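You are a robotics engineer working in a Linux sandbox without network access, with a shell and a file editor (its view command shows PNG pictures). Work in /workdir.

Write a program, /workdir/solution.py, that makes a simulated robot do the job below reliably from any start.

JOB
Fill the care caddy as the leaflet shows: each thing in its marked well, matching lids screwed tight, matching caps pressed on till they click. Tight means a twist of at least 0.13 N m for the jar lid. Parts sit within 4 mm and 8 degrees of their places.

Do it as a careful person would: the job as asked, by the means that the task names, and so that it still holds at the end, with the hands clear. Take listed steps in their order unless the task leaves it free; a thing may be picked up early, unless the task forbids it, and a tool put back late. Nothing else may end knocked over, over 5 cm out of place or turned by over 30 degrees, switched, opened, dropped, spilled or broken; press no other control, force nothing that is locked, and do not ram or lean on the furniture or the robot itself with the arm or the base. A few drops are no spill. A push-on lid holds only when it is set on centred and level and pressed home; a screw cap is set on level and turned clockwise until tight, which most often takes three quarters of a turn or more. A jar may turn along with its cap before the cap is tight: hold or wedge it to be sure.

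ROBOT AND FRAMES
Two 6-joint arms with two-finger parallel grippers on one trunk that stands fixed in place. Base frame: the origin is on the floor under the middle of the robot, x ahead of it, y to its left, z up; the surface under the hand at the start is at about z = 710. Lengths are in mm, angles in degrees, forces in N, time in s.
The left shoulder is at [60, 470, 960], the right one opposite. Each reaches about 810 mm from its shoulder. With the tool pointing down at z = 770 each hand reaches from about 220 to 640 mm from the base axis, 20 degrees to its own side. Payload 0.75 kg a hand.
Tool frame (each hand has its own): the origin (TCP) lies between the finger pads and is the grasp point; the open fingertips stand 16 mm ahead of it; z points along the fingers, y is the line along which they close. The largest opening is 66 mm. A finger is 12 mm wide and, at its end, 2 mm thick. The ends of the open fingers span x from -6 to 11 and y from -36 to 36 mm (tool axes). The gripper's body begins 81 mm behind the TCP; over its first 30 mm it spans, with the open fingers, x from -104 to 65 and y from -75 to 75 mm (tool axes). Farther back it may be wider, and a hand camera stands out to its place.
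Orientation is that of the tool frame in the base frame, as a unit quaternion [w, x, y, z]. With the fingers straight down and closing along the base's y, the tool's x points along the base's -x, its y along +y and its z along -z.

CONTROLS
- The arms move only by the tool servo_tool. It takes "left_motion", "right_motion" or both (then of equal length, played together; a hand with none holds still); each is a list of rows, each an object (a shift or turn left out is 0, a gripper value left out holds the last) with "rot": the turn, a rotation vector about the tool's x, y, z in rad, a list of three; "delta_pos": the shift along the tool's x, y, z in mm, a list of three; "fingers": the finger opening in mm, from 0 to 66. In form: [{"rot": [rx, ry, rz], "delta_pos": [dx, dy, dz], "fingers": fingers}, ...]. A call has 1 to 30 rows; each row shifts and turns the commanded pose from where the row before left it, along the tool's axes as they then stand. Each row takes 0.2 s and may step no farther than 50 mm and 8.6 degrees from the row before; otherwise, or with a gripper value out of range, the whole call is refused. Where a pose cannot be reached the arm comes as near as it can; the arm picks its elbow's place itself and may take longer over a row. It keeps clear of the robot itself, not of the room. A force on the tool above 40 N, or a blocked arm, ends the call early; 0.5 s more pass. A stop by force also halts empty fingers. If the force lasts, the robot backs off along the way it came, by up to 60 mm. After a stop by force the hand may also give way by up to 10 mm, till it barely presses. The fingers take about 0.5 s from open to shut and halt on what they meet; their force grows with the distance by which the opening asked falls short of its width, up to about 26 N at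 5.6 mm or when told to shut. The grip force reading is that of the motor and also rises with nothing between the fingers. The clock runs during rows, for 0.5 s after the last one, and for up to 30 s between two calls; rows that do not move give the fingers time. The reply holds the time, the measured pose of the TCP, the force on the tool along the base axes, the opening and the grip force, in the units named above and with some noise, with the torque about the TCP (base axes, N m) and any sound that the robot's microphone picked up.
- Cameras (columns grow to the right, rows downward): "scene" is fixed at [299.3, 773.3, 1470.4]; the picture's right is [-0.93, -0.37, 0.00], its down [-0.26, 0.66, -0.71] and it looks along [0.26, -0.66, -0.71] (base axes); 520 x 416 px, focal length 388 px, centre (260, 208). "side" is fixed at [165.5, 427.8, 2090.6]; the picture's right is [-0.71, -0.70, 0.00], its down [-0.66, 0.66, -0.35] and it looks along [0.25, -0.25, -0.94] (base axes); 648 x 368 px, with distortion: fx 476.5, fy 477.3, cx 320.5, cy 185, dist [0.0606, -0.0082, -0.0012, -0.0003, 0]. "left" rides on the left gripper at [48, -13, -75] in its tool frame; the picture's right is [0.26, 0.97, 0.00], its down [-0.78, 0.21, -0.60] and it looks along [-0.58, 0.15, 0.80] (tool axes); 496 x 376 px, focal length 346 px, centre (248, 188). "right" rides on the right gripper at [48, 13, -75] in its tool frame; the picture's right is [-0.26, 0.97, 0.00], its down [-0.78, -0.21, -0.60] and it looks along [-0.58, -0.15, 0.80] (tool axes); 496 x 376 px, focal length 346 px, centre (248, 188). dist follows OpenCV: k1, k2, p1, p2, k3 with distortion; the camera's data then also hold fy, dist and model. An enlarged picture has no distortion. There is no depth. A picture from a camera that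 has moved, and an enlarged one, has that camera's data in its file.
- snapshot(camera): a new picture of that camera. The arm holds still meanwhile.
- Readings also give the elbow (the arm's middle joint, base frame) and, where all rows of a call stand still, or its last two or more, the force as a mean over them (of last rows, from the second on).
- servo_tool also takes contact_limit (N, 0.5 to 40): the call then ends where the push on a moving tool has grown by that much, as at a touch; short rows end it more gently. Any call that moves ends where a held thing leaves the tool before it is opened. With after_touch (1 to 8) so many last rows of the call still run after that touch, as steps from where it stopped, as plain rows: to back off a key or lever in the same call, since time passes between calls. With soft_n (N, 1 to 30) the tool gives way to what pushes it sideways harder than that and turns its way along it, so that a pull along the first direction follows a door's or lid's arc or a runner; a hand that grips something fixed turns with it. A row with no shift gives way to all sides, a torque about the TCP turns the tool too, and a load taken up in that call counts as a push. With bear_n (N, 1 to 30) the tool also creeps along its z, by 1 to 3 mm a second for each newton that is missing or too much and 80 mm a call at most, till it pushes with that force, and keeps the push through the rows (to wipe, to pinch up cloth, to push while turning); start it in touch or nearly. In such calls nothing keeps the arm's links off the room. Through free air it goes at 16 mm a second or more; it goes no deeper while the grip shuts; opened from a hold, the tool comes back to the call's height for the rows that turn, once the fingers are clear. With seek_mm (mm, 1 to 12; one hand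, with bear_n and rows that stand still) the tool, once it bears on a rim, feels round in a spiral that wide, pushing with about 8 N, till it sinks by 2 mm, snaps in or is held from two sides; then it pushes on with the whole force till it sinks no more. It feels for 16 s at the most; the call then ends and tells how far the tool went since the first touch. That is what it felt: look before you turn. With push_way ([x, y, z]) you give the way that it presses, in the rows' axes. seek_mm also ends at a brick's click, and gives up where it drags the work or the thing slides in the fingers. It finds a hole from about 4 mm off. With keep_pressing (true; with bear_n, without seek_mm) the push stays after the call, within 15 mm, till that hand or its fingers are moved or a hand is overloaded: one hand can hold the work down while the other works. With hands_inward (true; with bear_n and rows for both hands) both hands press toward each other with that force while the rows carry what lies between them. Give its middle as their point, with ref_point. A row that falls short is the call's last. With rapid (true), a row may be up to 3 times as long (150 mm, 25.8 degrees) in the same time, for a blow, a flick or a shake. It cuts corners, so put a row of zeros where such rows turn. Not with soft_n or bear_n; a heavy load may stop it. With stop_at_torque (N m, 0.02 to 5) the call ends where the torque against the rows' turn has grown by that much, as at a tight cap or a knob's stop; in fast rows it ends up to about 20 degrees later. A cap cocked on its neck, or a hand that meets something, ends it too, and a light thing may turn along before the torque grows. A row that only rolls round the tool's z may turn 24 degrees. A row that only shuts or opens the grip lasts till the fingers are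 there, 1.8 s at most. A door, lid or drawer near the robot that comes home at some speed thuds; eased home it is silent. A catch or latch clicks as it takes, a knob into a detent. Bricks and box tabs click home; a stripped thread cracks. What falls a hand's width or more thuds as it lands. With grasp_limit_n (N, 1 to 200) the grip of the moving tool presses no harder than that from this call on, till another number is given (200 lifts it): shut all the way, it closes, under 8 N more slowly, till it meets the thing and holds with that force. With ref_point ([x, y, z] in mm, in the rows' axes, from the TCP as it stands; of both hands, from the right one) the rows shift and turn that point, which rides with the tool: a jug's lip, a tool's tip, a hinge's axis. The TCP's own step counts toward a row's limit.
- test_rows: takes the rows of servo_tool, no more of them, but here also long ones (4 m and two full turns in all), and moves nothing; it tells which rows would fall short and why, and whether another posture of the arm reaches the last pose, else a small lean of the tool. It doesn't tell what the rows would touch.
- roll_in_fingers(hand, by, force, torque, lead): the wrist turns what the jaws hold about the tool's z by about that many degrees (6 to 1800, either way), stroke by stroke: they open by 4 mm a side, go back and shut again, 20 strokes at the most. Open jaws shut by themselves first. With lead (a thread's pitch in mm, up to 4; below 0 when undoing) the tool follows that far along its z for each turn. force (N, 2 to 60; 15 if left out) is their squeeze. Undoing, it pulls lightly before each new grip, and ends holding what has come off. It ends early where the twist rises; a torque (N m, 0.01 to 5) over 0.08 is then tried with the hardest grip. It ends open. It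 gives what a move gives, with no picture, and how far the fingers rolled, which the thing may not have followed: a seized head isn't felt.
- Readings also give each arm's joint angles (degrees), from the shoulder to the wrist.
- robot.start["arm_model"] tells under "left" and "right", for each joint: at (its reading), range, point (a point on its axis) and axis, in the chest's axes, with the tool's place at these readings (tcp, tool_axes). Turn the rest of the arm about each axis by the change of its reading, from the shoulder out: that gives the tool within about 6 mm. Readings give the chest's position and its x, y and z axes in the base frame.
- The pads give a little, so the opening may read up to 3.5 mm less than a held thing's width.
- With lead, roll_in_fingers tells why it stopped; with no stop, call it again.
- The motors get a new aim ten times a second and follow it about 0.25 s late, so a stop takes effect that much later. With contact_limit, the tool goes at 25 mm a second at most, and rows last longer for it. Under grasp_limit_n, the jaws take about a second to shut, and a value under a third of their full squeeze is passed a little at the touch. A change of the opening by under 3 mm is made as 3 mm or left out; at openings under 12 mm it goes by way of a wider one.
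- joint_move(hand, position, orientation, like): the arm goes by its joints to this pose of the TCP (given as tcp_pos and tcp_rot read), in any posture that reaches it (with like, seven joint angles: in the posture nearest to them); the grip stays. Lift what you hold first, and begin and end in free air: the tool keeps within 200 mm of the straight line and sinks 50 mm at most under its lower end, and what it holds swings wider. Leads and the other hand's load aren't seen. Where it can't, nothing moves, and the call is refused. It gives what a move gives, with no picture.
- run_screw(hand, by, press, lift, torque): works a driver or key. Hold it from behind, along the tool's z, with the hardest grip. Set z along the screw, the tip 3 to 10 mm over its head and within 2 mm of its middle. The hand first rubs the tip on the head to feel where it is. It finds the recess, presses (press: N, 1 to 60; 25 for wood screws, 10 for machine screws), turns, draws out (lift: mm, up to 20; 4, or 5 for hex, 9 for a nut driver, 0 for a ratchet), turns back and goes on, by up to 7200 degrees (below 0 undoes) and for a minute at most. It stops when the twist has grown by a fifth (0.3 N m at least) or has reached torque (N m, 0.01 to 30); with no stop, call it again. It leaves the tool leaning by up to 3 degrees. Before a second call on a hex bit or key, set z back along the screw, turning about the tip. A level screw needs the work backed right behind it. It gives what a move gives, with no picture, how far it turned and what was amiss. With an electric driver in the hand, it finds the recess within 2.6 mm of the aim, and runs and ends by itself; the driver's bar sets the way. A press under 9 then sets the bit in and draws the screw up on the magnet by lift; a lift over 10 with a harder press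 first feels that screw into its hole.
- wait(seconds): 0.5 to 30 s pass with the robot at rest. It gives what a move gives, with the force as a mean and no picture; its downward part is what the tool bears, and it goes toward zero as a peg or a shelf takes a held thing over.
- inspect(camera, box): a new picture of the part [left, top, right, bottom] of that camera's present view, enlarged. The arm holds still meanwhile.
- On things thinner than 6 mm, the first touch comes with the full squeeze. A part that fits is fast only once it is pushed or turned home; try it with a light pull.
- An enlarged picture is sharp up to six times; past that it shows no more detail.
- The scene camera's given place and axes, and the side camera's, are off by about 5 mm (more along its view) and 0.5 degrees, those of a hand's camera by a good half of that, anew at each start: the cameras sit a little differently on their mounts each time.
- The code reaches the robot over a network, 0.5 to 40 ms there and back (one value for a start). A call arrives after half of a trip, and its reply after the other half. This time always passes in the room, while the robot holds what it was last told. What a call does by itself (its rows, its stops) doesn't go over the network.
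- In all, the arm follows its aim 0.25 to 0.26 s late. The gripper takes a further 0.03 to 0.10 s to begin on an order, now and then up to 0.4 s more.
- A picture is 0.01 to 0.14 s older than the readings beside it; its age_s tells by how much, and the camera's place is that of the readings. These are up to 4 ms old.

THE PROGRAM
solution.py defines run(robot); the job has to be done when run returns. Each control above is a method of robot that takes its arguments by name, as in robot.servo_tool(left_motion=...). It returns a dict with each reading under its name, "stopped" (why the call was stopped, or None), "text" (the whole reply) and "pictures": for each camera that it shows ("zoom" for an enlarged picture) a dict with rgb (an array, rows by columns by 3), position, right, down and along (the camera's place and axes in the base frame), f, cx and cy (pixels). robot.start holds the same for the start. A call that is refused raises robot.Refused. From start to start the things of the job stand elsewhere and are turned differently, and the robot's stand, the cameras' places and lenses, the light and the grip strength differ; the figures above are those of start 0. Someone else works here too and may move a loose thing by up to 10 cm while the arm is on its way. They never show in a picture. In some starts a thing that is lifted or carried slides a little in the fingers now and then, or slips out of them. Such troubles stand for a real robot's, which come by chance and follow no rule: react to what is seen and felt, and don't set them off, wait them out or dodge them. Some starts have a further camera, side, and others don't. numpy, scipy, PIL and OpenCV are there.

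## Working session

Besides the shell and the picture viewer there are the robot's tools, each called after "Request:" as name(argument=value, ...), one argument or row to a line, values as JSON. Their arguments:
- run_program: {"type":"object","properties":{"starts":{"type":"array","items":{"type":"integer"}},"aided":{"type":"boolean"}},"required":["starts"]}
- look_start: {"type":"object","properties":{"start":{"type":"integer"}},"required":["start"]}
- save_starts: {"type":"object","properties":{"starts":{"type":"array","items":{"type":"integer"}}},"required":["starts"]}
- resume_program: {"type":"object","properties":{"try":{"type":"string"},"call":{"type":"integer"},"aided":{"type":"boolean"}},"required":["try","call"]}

Start 0 reads:
time_s: 0.0
left_tcp_pos: [340.1, 95.0, 991.5]
left_tcp_rot: [-0.006, 0.002, 1.0, 0.009]
left_ft_force: [1.4, -0.4, 0.6]
left_moment: [0.01, -0.01, 0.06]
left_width: 66.1
left_finger_force: 0.1
left_joint angles: [53.3, 23.2, 0.0, 70.8, -0.1, 87.3, 53.0]
left_elbow: [163.8, 331.1, 1212.1]
right_tcp_pos: [371.9, -189.4, 1018.0]
right_tcp_rot: [-0.008, -0.002, 1.0, -0.006]
right_ft_force: [-0.4, -0.5, 0.0]
right_moment: [-0.06, 0.02, 0.0]
right_width: 66.1
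right_finger_force: 0.1
right_joint angles: [41.9, 12.8, 0.0, 81.3, 0.1, 87.0, 41.7]
right_elbow: [153.1, -386.9, 1239.0]
chest position: [0.1, -0.2, 960.0]
chest axes: [[1.0, -0.0002, 0.0], [0.0002, 1.0, 0.0], [0.0, 0.0, 1.0]]
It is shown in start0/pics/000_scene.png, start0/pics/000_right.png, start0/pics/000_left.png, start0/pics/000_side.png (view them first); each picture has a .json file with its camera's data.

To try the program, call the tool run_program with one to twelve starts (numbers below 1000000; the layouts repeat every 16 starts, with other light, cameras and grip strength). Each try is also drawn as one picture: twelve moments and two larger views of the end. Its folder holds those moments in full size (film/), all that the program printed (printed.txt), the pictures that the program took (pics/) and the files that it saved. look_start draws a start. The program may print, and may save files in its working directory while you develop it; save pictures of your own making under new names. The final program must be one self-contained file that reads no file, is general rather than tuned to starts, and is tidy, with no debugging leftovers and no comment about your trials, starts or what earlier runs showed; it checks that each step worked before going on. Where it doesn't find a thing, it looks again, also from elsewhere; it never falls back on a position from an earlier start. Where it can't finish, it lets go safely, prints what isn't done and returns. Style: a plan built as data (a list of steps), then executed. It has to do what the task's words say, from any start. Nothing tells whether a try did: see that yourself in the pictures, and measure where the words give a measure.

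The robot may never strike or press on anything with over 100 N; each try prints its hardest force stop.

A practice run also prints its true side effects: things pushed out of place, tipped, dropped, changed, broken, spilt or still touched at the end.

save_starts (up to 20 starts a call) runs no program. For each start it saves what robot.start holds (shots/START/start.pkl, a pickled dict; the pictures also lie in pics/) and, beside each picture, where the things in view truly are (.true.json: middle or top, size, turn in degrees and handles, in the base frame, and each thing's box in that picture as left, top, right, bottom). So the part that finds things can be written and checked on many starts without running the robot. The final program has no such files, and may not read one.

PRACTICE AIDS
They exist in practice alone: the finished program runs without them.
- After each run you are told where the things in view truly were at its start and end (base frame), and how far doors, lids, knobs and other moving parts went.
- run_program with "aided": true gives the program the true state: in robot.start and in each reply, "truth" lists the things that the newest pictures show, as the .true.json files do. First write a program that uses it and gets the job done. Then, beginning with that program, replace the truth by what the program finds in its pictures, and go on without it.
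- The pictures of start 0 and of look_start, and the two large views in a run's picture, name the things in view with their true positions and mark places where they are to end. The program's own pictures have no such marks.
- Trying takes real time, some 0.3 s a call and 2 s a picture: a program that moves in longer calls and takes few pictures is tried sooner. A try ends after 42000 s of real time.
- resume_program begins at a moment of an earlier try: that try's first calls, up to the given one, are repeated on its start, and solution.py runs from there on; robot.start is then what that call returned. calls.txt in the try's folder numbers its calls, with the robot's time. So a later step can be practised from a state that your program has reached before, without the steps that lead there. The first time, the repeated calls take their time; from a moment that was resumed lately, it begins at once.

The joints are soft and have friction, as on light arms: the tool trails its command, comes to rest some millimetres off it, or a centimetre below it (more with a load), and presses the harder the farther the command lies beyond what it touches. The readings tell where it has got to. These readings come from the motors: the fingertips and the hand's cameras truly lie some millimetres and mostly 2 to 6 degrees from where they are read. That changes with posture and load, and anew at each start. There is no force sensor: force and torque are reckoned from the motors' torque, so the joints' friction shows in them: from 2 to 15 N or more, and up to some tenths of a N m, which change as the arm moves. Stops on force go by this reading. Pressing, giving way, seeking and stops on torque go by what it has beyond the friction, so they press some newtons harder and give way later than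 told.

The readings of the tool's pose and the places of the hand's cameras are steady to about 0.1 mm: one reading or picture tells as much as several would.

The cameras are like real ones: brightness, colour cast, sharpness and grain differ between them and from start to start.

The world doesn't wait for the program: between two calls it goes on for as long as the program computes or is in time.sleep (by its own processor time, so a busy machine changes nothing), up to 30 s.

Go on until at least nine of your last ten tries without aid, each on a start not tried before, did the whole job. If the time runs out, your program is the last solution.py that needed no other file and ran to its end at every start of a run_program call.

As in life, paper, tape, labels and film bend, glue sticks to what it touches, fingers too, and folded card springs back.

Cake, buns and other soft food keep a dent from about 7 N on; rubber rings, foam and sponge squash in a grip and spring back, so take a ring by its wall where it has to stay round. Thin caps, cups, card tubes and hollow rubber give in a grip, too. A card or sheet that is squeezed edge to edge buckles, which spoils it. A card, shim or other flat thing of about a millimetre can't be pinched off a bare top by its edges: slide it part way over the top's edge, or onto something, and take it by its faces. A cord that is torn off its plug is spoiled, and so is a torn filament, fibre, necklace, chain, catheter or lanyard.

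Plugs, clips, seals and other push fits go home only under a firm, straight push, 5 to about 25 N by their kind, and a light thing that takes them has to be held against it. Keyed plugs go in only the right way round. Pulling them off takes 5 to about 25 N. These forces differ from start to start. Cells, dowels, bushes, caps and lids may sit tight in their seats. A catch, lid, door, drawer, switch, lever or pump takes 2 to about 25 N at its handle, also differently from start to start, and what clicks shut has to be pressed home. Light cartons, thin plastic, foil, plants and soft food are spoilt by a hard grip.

```bash
cd /workdir; ls -laR . | head -50; for f in start0/pics/*.json; do echo $f; cat $f; echo; done
```

```text
.:
total 16
drwxr-xr-x  4 agent agent 4096 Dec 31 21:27 .
drwxr-xr-x 22 root  root  4096 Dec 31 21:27 ..
drwxr-xr-x  2 agent agent 4096 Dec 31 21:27 pics
drwxr-xr-x  3 agent agent 4096 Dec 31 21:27 start0

./pics:
total 8
drwxr-xr-x 2 agent agent 4096 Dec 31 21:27 .
drwxr-xr-x 4 agent agent 4096 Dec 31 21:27 ..

./start0:
total 12
drwxr-xr-x 3 agent agent 4096 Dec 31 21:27 .
drwxr-xr-x 4 agent agent 4096 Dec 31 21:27 ..
drwxr-xr-x 2 agent agent 4096 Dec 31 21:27 pics

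./start0/pics:
total 1228
drwxr-xr-x 2 agent agent   4096 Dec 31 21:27 .
drwxr-xr-x 3 agent agent   4096 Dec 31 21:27 ..
-rw-r--r-- 1 agent agent    195 Jan  1  1970 000_left.json
-rw-r--r-- 1 agent agent 302578 Jan  1  1970 000_left.png
-rw-r--r-- 1 agent agent    198 Jan  1  1970 000_right.json
-rw-r--r-- 1 agent agent 219858 Jan  1  1970 000_right.png
-rw-r--r-- 1 agent agent    196 Jan  1  1970 000_scene.json
-rw-r--r-- 1 agent agent 326182 Jan  1  1970 000_scene.png
-rw-r--r-- 1 agent agent    277 Jan  1  1970 000_side.json
-rw-r--r-- 1 agent agent 377241 Jan  1  1970 000_side.png
start0/pics/000_left.json
{"position": [292.9, 80.1, 1066.7], "right": [-0.2537, 0.9671, 0.0217], "down": [0.7836, 0.1923, 0.5907], "along": [0.5671, 0.1668, -0.8066], "f": 346.3, "cx": 248.0, "cy": 188.0, "age_s": 0.025}
start0/pics/000_right.json
{"position": [325.2, -176.0, 1092.9], "right": [0.2509, 0.9679, -0.016], "down": [0.7864, -0.1942, 0.5864], "along": [0.5645, -0.1597, -0.8098], "f": 346.3, "cx": 248.0, "cy": 188.0, "age_s": 0.031}
start0/pics/000_scene.json
{"position": [299.3, 773.3, 1470.4], "right": [-0.9302, -0.3672, 0.0], "down": [-0.2599, 0.6584, -0.7064], "along": [0.2593, -0.657, -0.7078], "f": 387.6, "cx": 260.0, "cy": 208.0, "age_s": 0.104}
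start0/pics/000_side.json
{"position": [165.5, 427.8, 2090.6], "right": [-0.7097, -0.7045, 0.0], "down": [-0.6589, 0.6638, -0.3539], "along": [0.2493, -0.2512, -0.9353], "f": 476.5, "cx": 320.5, "cy": 185.0, "fy": 477.3, "dist": [0.0606, -0.0082, -0.0012, -0.0003, 0], "model": "radial", "age_s": 0.107}
```

View /workdir/start0/pics/000_scene.png

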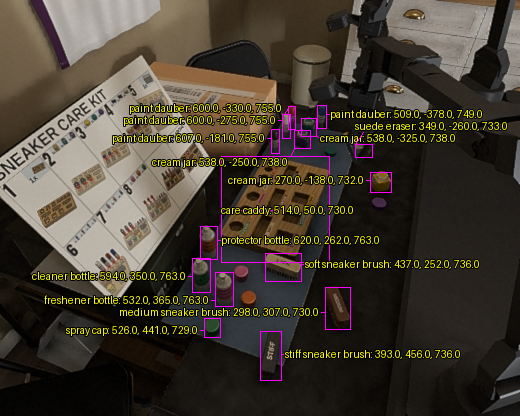

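View /workdir/start0/pics/000_right.png

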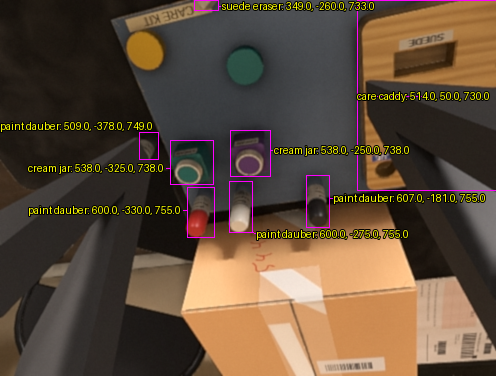

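View /workdir/start0/pics/000_left.png

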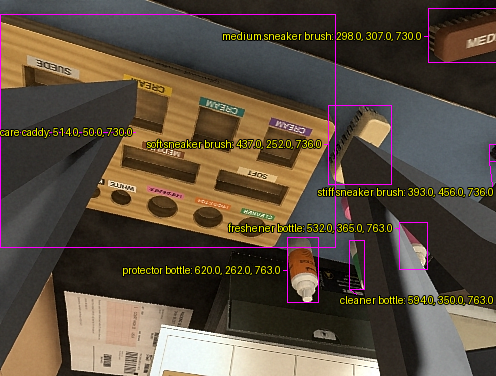

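View /workdir/start0/pics/000_side.png

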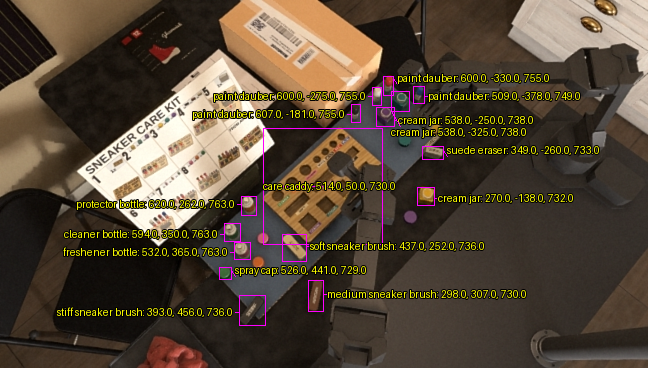

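Request:
save_starts(
  starts=[0,1,2,3,4,5,6,7,8,9,10,11,12,13,14,15],
)

```text
shots/0: start.pkl, pics/000_scene.true.json, pics/000_right.true.json, pics/000_left.true.json, pics/000_side.true.json
shots/1: start.pkl, pics/000_scene.true.json, pics/000_right.true.json, pics/000_left.true.json, pics/000_side.true.json
shots/2: start.pkl, pics/000_scene.true.json, pics/000_right.true.json, pics/000_left.true.json, pics/000_side.true.json
shots/3: start.pkl, pics/000_scene.true.json, pics/000_right.true.json, pics/000_left.true.json, pics/000_side.true.json
shots/4: start.pkl, pics/000_scene.true.json, pics/000_right.true.json, pics/000_left.true.json, pics/000_side.true.json
shots/5: start.pkl, pics/000_scene.true.json, pics/000_right.true.json, pics/000_left.true.json, pics/000_side.true.json
shots/6: start.pkl, pics/000_scene.true.json, pics/000_right.true.json, pics/000_left.true.json, pics/000_side.true.json
shots/7: start.pkl, pics/000_scene.true.json, pics/000_right.true.json, pics/000_left.true.json, pics/000_side.true.json
shots/8: start.pkl, pics/000_scene.true.json, pics/000_right.true.json, pics/000_left.true.json, pics/000_side.true.json
shots/9: start.pkl, pics/000_scene.true.json, pics/000_right.true.json, pics/000_left.true.json, pics/000_side.true.json
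shots/10: start.pkl, pics/000_scene.true.json, pics/000_right.true.json, pics/000_left.true.json, pics/000_side.true.json
shots/11: start.pkl, pics/000_scene.true.json, pics/000_right.true.json, pics/000_left.true.json, pics/000_side.true.json
shots/12: start.pkl, pics/000_scene.true.json, pics/000_right.true.json, pics/000_left.true.json, pics/000_side.true.json
shots/13: start.pkl, pics/000_scene.true.json, pics/000_right.true.json, pics/000_left.true.json, pics/000_side.true.json
shots/14: start.pkl, pics/000_scene.true.json, pics/000_right.true.json, pics/000_left.true.json, pics/000_side.true.json
shots/15: start.pkl, pics/000_scene.true.json, pics/000_right.true.json, pics/000_left.true.json, pics/000_side.true.json
```

```bash
cd /workdir; nproc; free -g; python3 -V; python3 -c "import cv2,scipy,numpy,PIL; print(cv2.__version__,scipy.__version__,numpy.__version__,PIL.__version__)"; pip list 2>/dev/null; df -h .
```

```text
2
               total        used        free      shared  buff/cache   available
Mem:               3           0           3           0           0           3
Swap:              0           0           0
Python 3.13.15
4.12.0 1.16.1 2.3.5 12.3.0
Filesystem      Size  Used Avail Use% Mounted on
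/dev/vda        252G  1.4G   80G   2% /
```

```bash
cd /workdir; ls shots/0 shots/0/pics; cat shots/0/pics/000_scene.true.json; echo; cat shots/0/pics/000_side.true.json; echo; python3 -c "
import pickle
d=pickle.load(open('shots/0/start.pkl','rb'))
for k,v in d.items():
    if k=='pictures':
        for c,p in v.items(): print(c,{a:(b if a!='rgb' else b.shape) for a,b in p.items()})
    else: print(k,':',v)
"; python3 -c "help('modules')" 2>/dev/null | tail -90; which gcc g++ cc
```

```text
shots/0:
pics
start.pkl

shots/0/pics:
000_left.json
000_left.png
000_left.true.json
000_right.json
000_right.png
000_right.true.json
000_scene.json
000_scene.png
000_scene.true.json
000_side.json
000_side.png
000_side.true.json
{"time_s": 0.0, "things": [{"name": "care caddy", "centre": [514.0, 50.0, 730.0], "size": [336.0, 196.0, 28.0], "yaw": -90.0, "tilt": 0, "foot_top_z": [716.0, 744.0], "box": [221, 156, 329, 262]}, {"name": "cleaner bottle", "centre": [594.0, 350.0, 763.0], "size": [34.0, 34.0, 94.0], "yaw": -90.0, "tilt": 0, "foot_top_z": [716.0, 810.0], "box": [192, 258, 210, 292]}, {"name": "protector bottle", "centre": [620.0, 262.0, 763.0], "size": [34.0, 34.0, 94.0], "yaw": -124.0, "tilt": 0, "foot_top_z": [716.0, 810.0], "box": [200, 226, 217, 259]}, {"name": "freshener bottle", "centre": [532.0, 365.0, 763.0], "size": [34.0, 34.0, 94.0], "yaw": -152.0, "tilt": 0, "foot_top_z": [716.0, 810.0], "box": [215, 272, 233, 306]}, {"name": "paint dauber", "centre": [600.0, -275.0, 755.0], "size": [23.0, 23.0, 78.0], "yaw": -90.0, "tilt": 0, "foot_top_z": [716.0, 794.0], "box": [282, 114, 290, 138]}, {"name": "paint dauber", "centre": [607.0, -181.0, 755.0], "size": [23.0, 23.0, 78.0], "yaw": -156.0, "tilt": 0, "foot_top_z": [716.0, 794.0], "box": [271, 129, 279, 153]}, {"name":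 "paint dauber", "centre": [600.0, -330.0, 755.0], "size": [23.0, 23.0, 78.0], "yaw": -90.0, "tilt": 0, "foot_top_z": [716.0, 794.0], "box": [288, 106, 295, 129]}, {"name": "paint dauber", "centre": [509.0, -378.0, 749.0], "size": [23.0, 23.0, 78.0], "yaw": -8.0, "tilt": 0, "foot_top_z": [710.0, 788.0], "box": [317, 105, 326, 128]}, {"name": "soft sneaker brush", "centre": [437.0, 252.0, 736.0], "size": [82.0, 27.0, 40.0], "yaw": -3.0, "tilt": 0, "foot_top_z": [716.0, 756.0], "box": [265, 253, 301, 281]}, {"name": "medium sneaker brush", "centre": [298.0, 307.0, 730.0], "size": [82.0, 27.0, 40.0], "yaw": 123.0, "tilt": 0, "foot_top_z": [710.0, 750.0], "box": [325, 287, 350, 329]}, {"name": "stiff sneaker brush", "centre": [393.0, 456.0, 736.0], "size": [82.0, 27.0, 40.0], "yaw": -81.0, "tilt": 0, "foot_top_z": [716.0, 756.0], "box": [260, 331, 281, 380]}, {"name": "cream jar", "centre": [538.0, -250.0, 738.0], "size": [40.0, 40.0, 45.0], "yaw": -90.0, "tilt": 0, "foot_top_z": [716.0, 761.0], "box": [294, 130, 310, 148]}, {"name": "cream jar", "centre": [538.0, -325.0, 738.0], "size": [40.0, 40.0, 45.0], "yaw": -90.0, "tilt": 0, "foot_top_z": [716.0, 761.0], "box": [301, 118, 316, 136]}, {"name": "cream jar", "centre": [270.0, -138.0, 732.0], "size": [40.0, 40.0, 45.0], "yaw": -57.0, "tilt": 0, "foot_top_z": [710.0, 755.0], "box": [370, 172, 391, 192]}, {"name": "suede eraser", "centre": [349.0, -260.0, 733.0], "size": [52.0, 22.0, 38.0], "yaw": -147.0, "tilt": 8, "foot_top_z": [710.0, 755.0], "box": [355, 144, 372, 157]}, {"name": "spray cap", "centre": [526.0, 441.0, 729.0], "size": [31.0, 31.0, 26.0], "yaw": -143.0, "tilt": 0, "foot_top_z": [716.0, 742.0], "box": [204, 318, 220, 337]}]}
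{"time_s": 0.0, "things": [{"name": "care caddy", "centre": [514.0, 50.0, 730.0], "size": [336.0, 196.0, 28.0], "yaw": -90.0, "tilt": 0, "foot_top_z": [716.0, 744.0], "box": [263, 128, 382, 244]}, {"name": "cleaner bottle", "centre": [594.0, 350.0, 763.0], "size": [34.0, 34.0, 94.0], "yaw": -90.0, "tilt": 0, "foot_top_z": [716.0, 810.0], "box": [224, 223, 240, 241]}, {"name": "protector bottle", "centre": [620.0, 262.0, 763.0], "size": [34.0, 34.0, 94.0], "yaw": -124.0, "tilt": 0, "foot_top_z": [716.0, 810.0], "box": [241, 196, 256, 215]}, {"name": "freshener bottle", "centre": [532.0, 365.0, 763.0], "size": [34.0, 34.0, 94.0], "yaw": -152.0, "tilt": 0, "foot_top_z": [716.0, 810.0], "box": [234, 242, 250, 259]}, {"name": "paint dauber", "centre": [600.0, -275.0, 755.0], "size": [23.0, 23.0, 78.0], "yaw": -90.0, "tilt": 0, "foot_top_z": [716.0, 794.0], "box": [372, 87, 381, 105]}, {"name": "paint dauber", "centre": [607.0, -181.0, 755.0], "size": [23.0, 23.0, 78.0], "yaw": -156.0, "tilt": 0, "foot_top_z": [716.0, 794.0], "box": [351, 104, 360, 122]}, {"name": "paint dauber", "centre": [600.0, -330.0, 755.0], "size": [23.0, 23.0, 78.0], "yaw": -90.0, "tilt": 0, "foot_top_z": [716.0, 794.0], "box": [383, 76, 393, 95]}, {"name": "paint dauber", "centre": [509.0, -378.0, 749.0], "size": [23.0, 23.0, 78.0], "yaw": -8.0, "tilt": 0, "foot_top_z": [710.0, 788.0], "box": [413, 86, 424, 103]}, {"name": "soft sneaker brush", "centre": [437.0, 252.0, 736.0], "size": [82.0, 27.0, 40.0], "yaw": -3.0, "tilt": 0, "foot_top_z": [716.0, 756.0], "box": [282, 234, 306, 261]}, {"name": "medium sneaker brush", "centre": [298.0, 307.0, 730.0], "size": [82.0, 27.0, 40.0], "yaw": 123.0, "tilt": 0, "foot_top_z": [710.0, 750.0], "box": [308, 280, 323, 311]}, {"name": "stiff sneaker brush", "centre":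 [393.0, 456.0, 736.0], "size": [82.0, 27.0, 40.0], "yaw": -81.0, "tilt": 0, "foot_top_z": [716.0, 756.0], "box": [239, 295, 265, 325]}, {"name": "cream jar", "centre": [538.0, -250.0, 738.0], "size": [40.0, 40.0, 45.0], "yaw": -90.0, "tilt": 0, "foot_top_z": [716.0, 761.0], "box": [376, 107, 394, 126]}, {"name": "cream jar", "centre": [538.0, -325.0, 738.0], "size": [40.0, 40.0, 45.0], "yaw": -90.0, "tilt": 0, "foot_top_z": [716.0, 761.0], "box": [391, 91, 409, 111]}, {"name": "cream jar", "centre": [270.0, -138.0, 732.0], "size": [40.0, 40.0, 45.0], "yaw": -57.0, "tilt": 0, "foot_top_z": [710.0, 755.0], "box": [417, 187, 434, 205]}, {"name": "suede eraser", "centre": [349.0, -260.0, 733.0], "size": [52.0, 22.0, 38.0], "yaw": -147.0, "tilt": 8, "foot_top_z": [710.0, 755.0], "box": [422, 146, 443, 159]}, {"name": "spray cap", "centre": [526.0, 441.0, 729.0], "size": [31.0, 31.0, 26.0], "yaw": -143.0, "tilt": 0, "foot_top_z": [716.0, 742.0], "box": [219, 267, 231, 279]}]}
stopped : None
text : time_s: 0.0
left_tcp_pos: [340.1, 95.0, 991.5]
left_tcp_rot: [-0.006, 0.002, 1.0, 0.009]
left_ft_force: [1.4, -0.4, 0.6]
left_moment: [0.01, -0.01, 0.06]
left_width: 66.1
left_finger_force: 0.1
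left_joint angles: [53.3, 23.2, 0.0, 70.8, -0.1, 87.3, 53.0]
left_elbow: [163.8, 331.1, 1212.1]
right_tcp_pos: [371.9, -189.4, 1018.0]
right_tcp_rot: [-0.008, -0.002, 1.0, -0.006]
right_ft_force: [-0.4, -0.5, 0.0]
right_moment: [-0.06, 0.02, 0.0]
right_width: 66.1
right_finger_force: 0.1
right_joint angles: [41.9, 12.8, 0.0, 81.3, 0.1, 87.0, 41.7]
right_elbow: [153.1, -386.9, 1239.0]
chest position: [0.1, -0.2, 960.0]
chest axes: [[1.0, -0.0002, 0.0], [0.0002, 1.0, 0.0], [0.0, 0.0, 1.0]]
time_s : 0.0
left_tcp_pos : [340.1, 95.0, 991.5]
left_tcp_rot : [-0.006, 0.002, 1.0, 0.009]
left_ft_force : [1.4, -0.4, 0.6]
left_moment : [0.01, -0.01, 0.06]
left_width : 66.1
left_finger_force : 0.1
left_joint angles : [53.3, 23.2, 0.0, 70.8, -0.1, 87.3, 53.0]
left_elbow : [163.8, 331.1, 1212.1]
right_tcp_pos : [371.9, -189.4, 1018.0]
right_tcp_rot : [-0.008, -0.002, 1.0, -0.006]
right_ft_force : [-0.4, -0.5, 0.0]
right_moment : [-0.06, 0.02, 0.0]
right_width : 66.1
right_finger_force : 0.1
right_joint angles : [41.9, 12.8, 0.0, 81.3, 0.1, 87.0, 41.7]
right_elbow : [153.1, -386.9, 1239.0]
chest position : [0.1, -0.2, 960.0]
chest axes : [[1.0, -0.0002, 0.0], [0.0002, 1.0, 0.0], [0.0, 0.0, 1.0]]
scene {'position': array([ 299.3,  773.3, 1470.4]), 'right': array([-0.9302, -0.3672,  0.    ]), 'down': array([-0.2599,  0.6584, -0.7064]), 'along': array([ 0.2593, -0.657 , -0.7078]), 'f': 387.6, 'cx': 260.0, 'cy': 208.0, 'age_s': 0.104, 'rgb': (416, 520, 3)}
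right {'position': array([ 325.2, -176. , 1092.9]), 'right': array([ 0.2509,  0.9679, -0.016 ]), 'down': array([ 0.7864, -0.1942,  0.5864]), 'along': array([ 0.5645, -0.1597, -0.8098]), 'f': 346.3, 'cx': 248.0, 'cy': 188.0, 'age_s': 0.031, 'rgb': (376, 496, 3)}
left {'position': array([ 292.9,   80.1, 1066.7]), 'right': array([-0.2537,  0.9671,  0.0217]), 'down': array([0.7836, 0.1923, 0.5907]), 'along': array([ 0.5671,  0.1668, -0.8066]), 'f': 346.3, 'cx': 248.0, 'cy': 188.0, 'age_s': 0.025, 'rgb': (376, 496, 3)}
side {'position': array([ 165.5,  427.8, 2090.6]), 'right': array([-0.7097, -0.7045,  0.    ]), 'down': array([-0.6589,  0.6638, -0.3539]), 'along': array([ 0.2493, -0.2512, -0.9353]), 'f': 476.5, 'cx': 320.5, 'cy': 185.0, 'fy': 477.3, 'dist': array([ 0.0606, -0.0082, -0.0012, -0.0003,  0.    ]), 'model': 'radial', 'age_s': 0.107, 'rgb': (368, 648, 3)}
arm_model : {'left': {'at': [53.3, 23.24, 0.0, 70.76, -0.06, 87.29, 53.05], 'range': [[-175.0, 175.0], [-104.0, 70.0], [0.0, 0.0], [2.0, 178.0], [-175.0, 175.0], [-105.0, 126.0], [-175.0, 175.0]], 'point': [[60.0, 470.0, -48.0], [60.0, 470.0, 0.0], [60.0, 470.0, 0.0], [163.5, 331.2, 252.1], [282.7, 171.2, 238.2], [342.3, 91.2, 231.2], [341.0, 93.2, 126.5]], 'axis': [[0.0, 0.0, -1.0], [0.8018, 0.5976, 0.0], [0.0, 0.0, 0.0], [0.8018, 0.5976, 0.0], [-0.5961, 0.7998, 0.0698], [0.8018, 0.5975, 0.0011], [0.0126, -0.0187, 0.9997]], 'slides': [False, False, False, False, False, False, False], 'tcp': [339.9, 95.0, 31.5], 'tool_axes': [[-0.9999, 0.0036, 0.0119], [0.0038, 0.9998, 0.0186], [-0.0118, 0.0187, -0.9998]]}, 'right': {'at': [41.94, 12.82, 0.0, 81.34, 0.09, 87.03, 41.66], 'range': [[-175.0, 175.0], [-104.0, 70.0], [0.0, 0.0], [2.0, 178.0], [-175.0, 175.0], [-105.0, 126.0], [-175.0, 175.0]], 'point': [[60.0, -470.0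, -48.1], [60.0, -470.0, 0.0], [60.0, -470.0, 0.0], [152.7, -386.7, 279.3], [301.1, -253.4, 264.8], [375.3, -186.7, 257.5], [373.6, -188.1, 152.8]], 'axis': [[0.0, 0.0, 1.0], [-0.6683, 0.7439, 0.0], [0.0, 0.0, 0.0], [-0.6683, 0.7439, 0.0], [0.7419, 0.6666, -0.0726], [-0.6682, 0.7439, 0.0016], [-0.0166, -0.0127, -0.9998]], 'slides': [False, False, False, False, False, False, False], 'tcp': [372.1, -189.3, 57.8], 'tool_axes': [[-0.9999, -0.0038, 0.0158], [-0.004, 0.9999, -0.0126], [-0.0158, -0.0127, -0.9998]]}}

Please wait a moment while I gather a list of all available modules...

OpenGL              _stat               fcntl               readline
PIL                 _statistics         filecmp             reprlib
__future__          _string             fileinput           resource
__hello__           _strptime           fnmatch             rlcompleter
__phello__          _struct             fractions           robot_link
_abc                _suggestions        fsspec              runpy
_aix_support        _symtable           ftplib              sched
_android_support    _sysconfig          functools           scipy
_apple_support      _sysconfigdata__linux_x86_64-linux-gnu gc                  secrets
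_ast                _testbuffer         genericpath         select
_asyncio            _testcapi           getopt              selectors
_bisect             _testclinic         getpass             shelve
_blake2             _testclinic_limited gettext             shlex
_bz2                _testexternalinspection glfw                shutil
_codecs             _testimportmultiple glob                signal
_codecs_cn          _testinternalcapi   graphlib            site
_codecs_hk          _testlimitedcapi    grp                 smtplib
_codecs_iso2022     _testmultiphase     gzip                socket
_codecs_jp          _testsinglephase    hashlib             socketserver
_codecs_kr          _thread             heapq               sqlite3
_codecs_tw          _threading_local    hmac                sre_compile
_collections        _tokenize           html                sre_constants
_collections_abc    _tracemalloc        http                sre_parse
_colorize           _typing             idlelib             ssl
_compat_pickle      _uuid               imaplib             stat
_compression        _warnings           importlib           statistics
_contextvars        _weakref            importlib_resources string
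_csv                _weakrefset         inspect             stringprep
_ctypes             _xxtestfuzz         io                  struct
_ctypes_test        _zoneinfo           ipaddress           subprocess
_curses             abc                 itertools           symtable
_curses_panel       absl                json                sys
_datetime           antigravity         keyword             sysconfig
_dbm                argparse            linecache           syslog
_decimal            array               locale              tabnanny
_elementtree        ast                 logging             tarfile
_functools          asyncio             lzma                tempfile
_gdbm               atexit              mailbox             termios
_hashlib            base64              marshal             test
_heapq              bdb                 math                textwrap
_imp                binascii            mimetypes           this
_interpchannels     bisect              mmap                threading
_interpqueues       builtins            modulefinder        time
_interpreters       bz2                 mujoco              timeit
_io                 cProfile            multiprocessing     tkinter
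_ios_support        calendar            netrc               token
_json               cmath               ntpath              tokenize
_locale             cmd                 nturl2path          tomllib
_lsprof             code                numbers             trace
_lzma               codecs              numpy               traceback
_markupbase         codeop              opcode              tracemalloc
_md5                collections         operator            tty
_multibytecodec     colorsys            optparse            turtle
_multiprocessing    compileall          os                  turtledemo
_opcode             concurrent          pathlib             types
_opcode_metadata    configparser        pdb                 typing
_operator           contextlib          pickle              typing_extensions
_osx_support        contextvars         pickletools         unicodedata
_pickle             copy                pkgutil             unittest
_posixshmem         copyreg             platform            urllib
_posixsubprocess    csv                 plistlib            uuid
_py_abc             ctypes              poplib              venv
_pydatetime         curses              posix               warnings
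_pydecimal          cv2                 posixpath           wave
_pyio               dataclasses         pprint              weakref
_pylong             datetime            profile             webbrowser
_pyrepl             dbm                 pstats              wsgiref
_queue              decimal             pty                 xml
_random             difflib             pwd                 xmlrpc
_sha1               dis                 py_compile          xxlimited
_sha2               doctest             pyclbr              xxlimited_35
_sha3               email               pydoc               xxsubtype
_signal             encodings           pydoc_data          zipapp
_sitebuiltins       ensurepip           pyexpat             zipfile
_socket             enum                queue               zipimport
_sqlite3            errno               quopri              zipp
_sre                etils               random              zlib
_ssl                faulthandler        re                  zoneinfo

Enter any module name to get more help.  Or, type "modules spam" to search
for modules whose name or summary contain the string "spam".
which: no gcc in (/usr/local/sbin:/usr/local/bin:/usr/sbin:/usr/bin:/sbin:/bin)
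which: no g++ in (/usr/local/sbin:/usr/local/bin:/usr/sbin:/usr/bin:/sbin:/bin)
which: no cc in (/usr/local/sbin:/usr/local/bin:/usr/sbin:/usr/bin:/sbin:/bin)
```

```bash
cd /workdir; mkdir -p dev v; cat > dev/mont.py <<'E'
import sys,cv2,numpy as np
def mont(ims,cols,out,scale=1):
    ims=[cv2.imread(i) if isinstance(i,str) else i for i in ims]
    ims=[i for i in ims if i is not None]
    ims=[cv2.resize(i,None,fx=scale,fy=scale,interpolation=cv2.INTER_CUBIC if scale>1 else cv2.INTER_AREA) for i in ims]
    h=max(i.shape[0] for i in ims);w=max(i.shape[1] for i in ims)
    rows=(len(ims)+cols-1)//cols
    M=np.zeros((rows*h,cols*w,3),np.uint8)
    for k,i in enumerate(ims):
        M[k//cols*h:k//cols*h+i.shape[0],k%cols*w:k%cols*w+i.shape[1]]=i
    cv2.imwrite(out,M)
if __name__=='__main__':
    mont(sys.argv[4:],int(sys.argv[2]),sys.argv[1],float(sys.argv[3]))
E
python3 dev/mont.py v/a.png 3 1 shots/{0,1,2,3,4,5,6,7,8}/pics/000_scene.png;python3 dev/mont.py v/b.png 3 1 shots/{9,10,11,12,13,14,15}/pics/000_scene.png; python3 dev/mont.py v/c.png 1 3 shots/0/pics/000_scene.png
```

```text
(no output)
```

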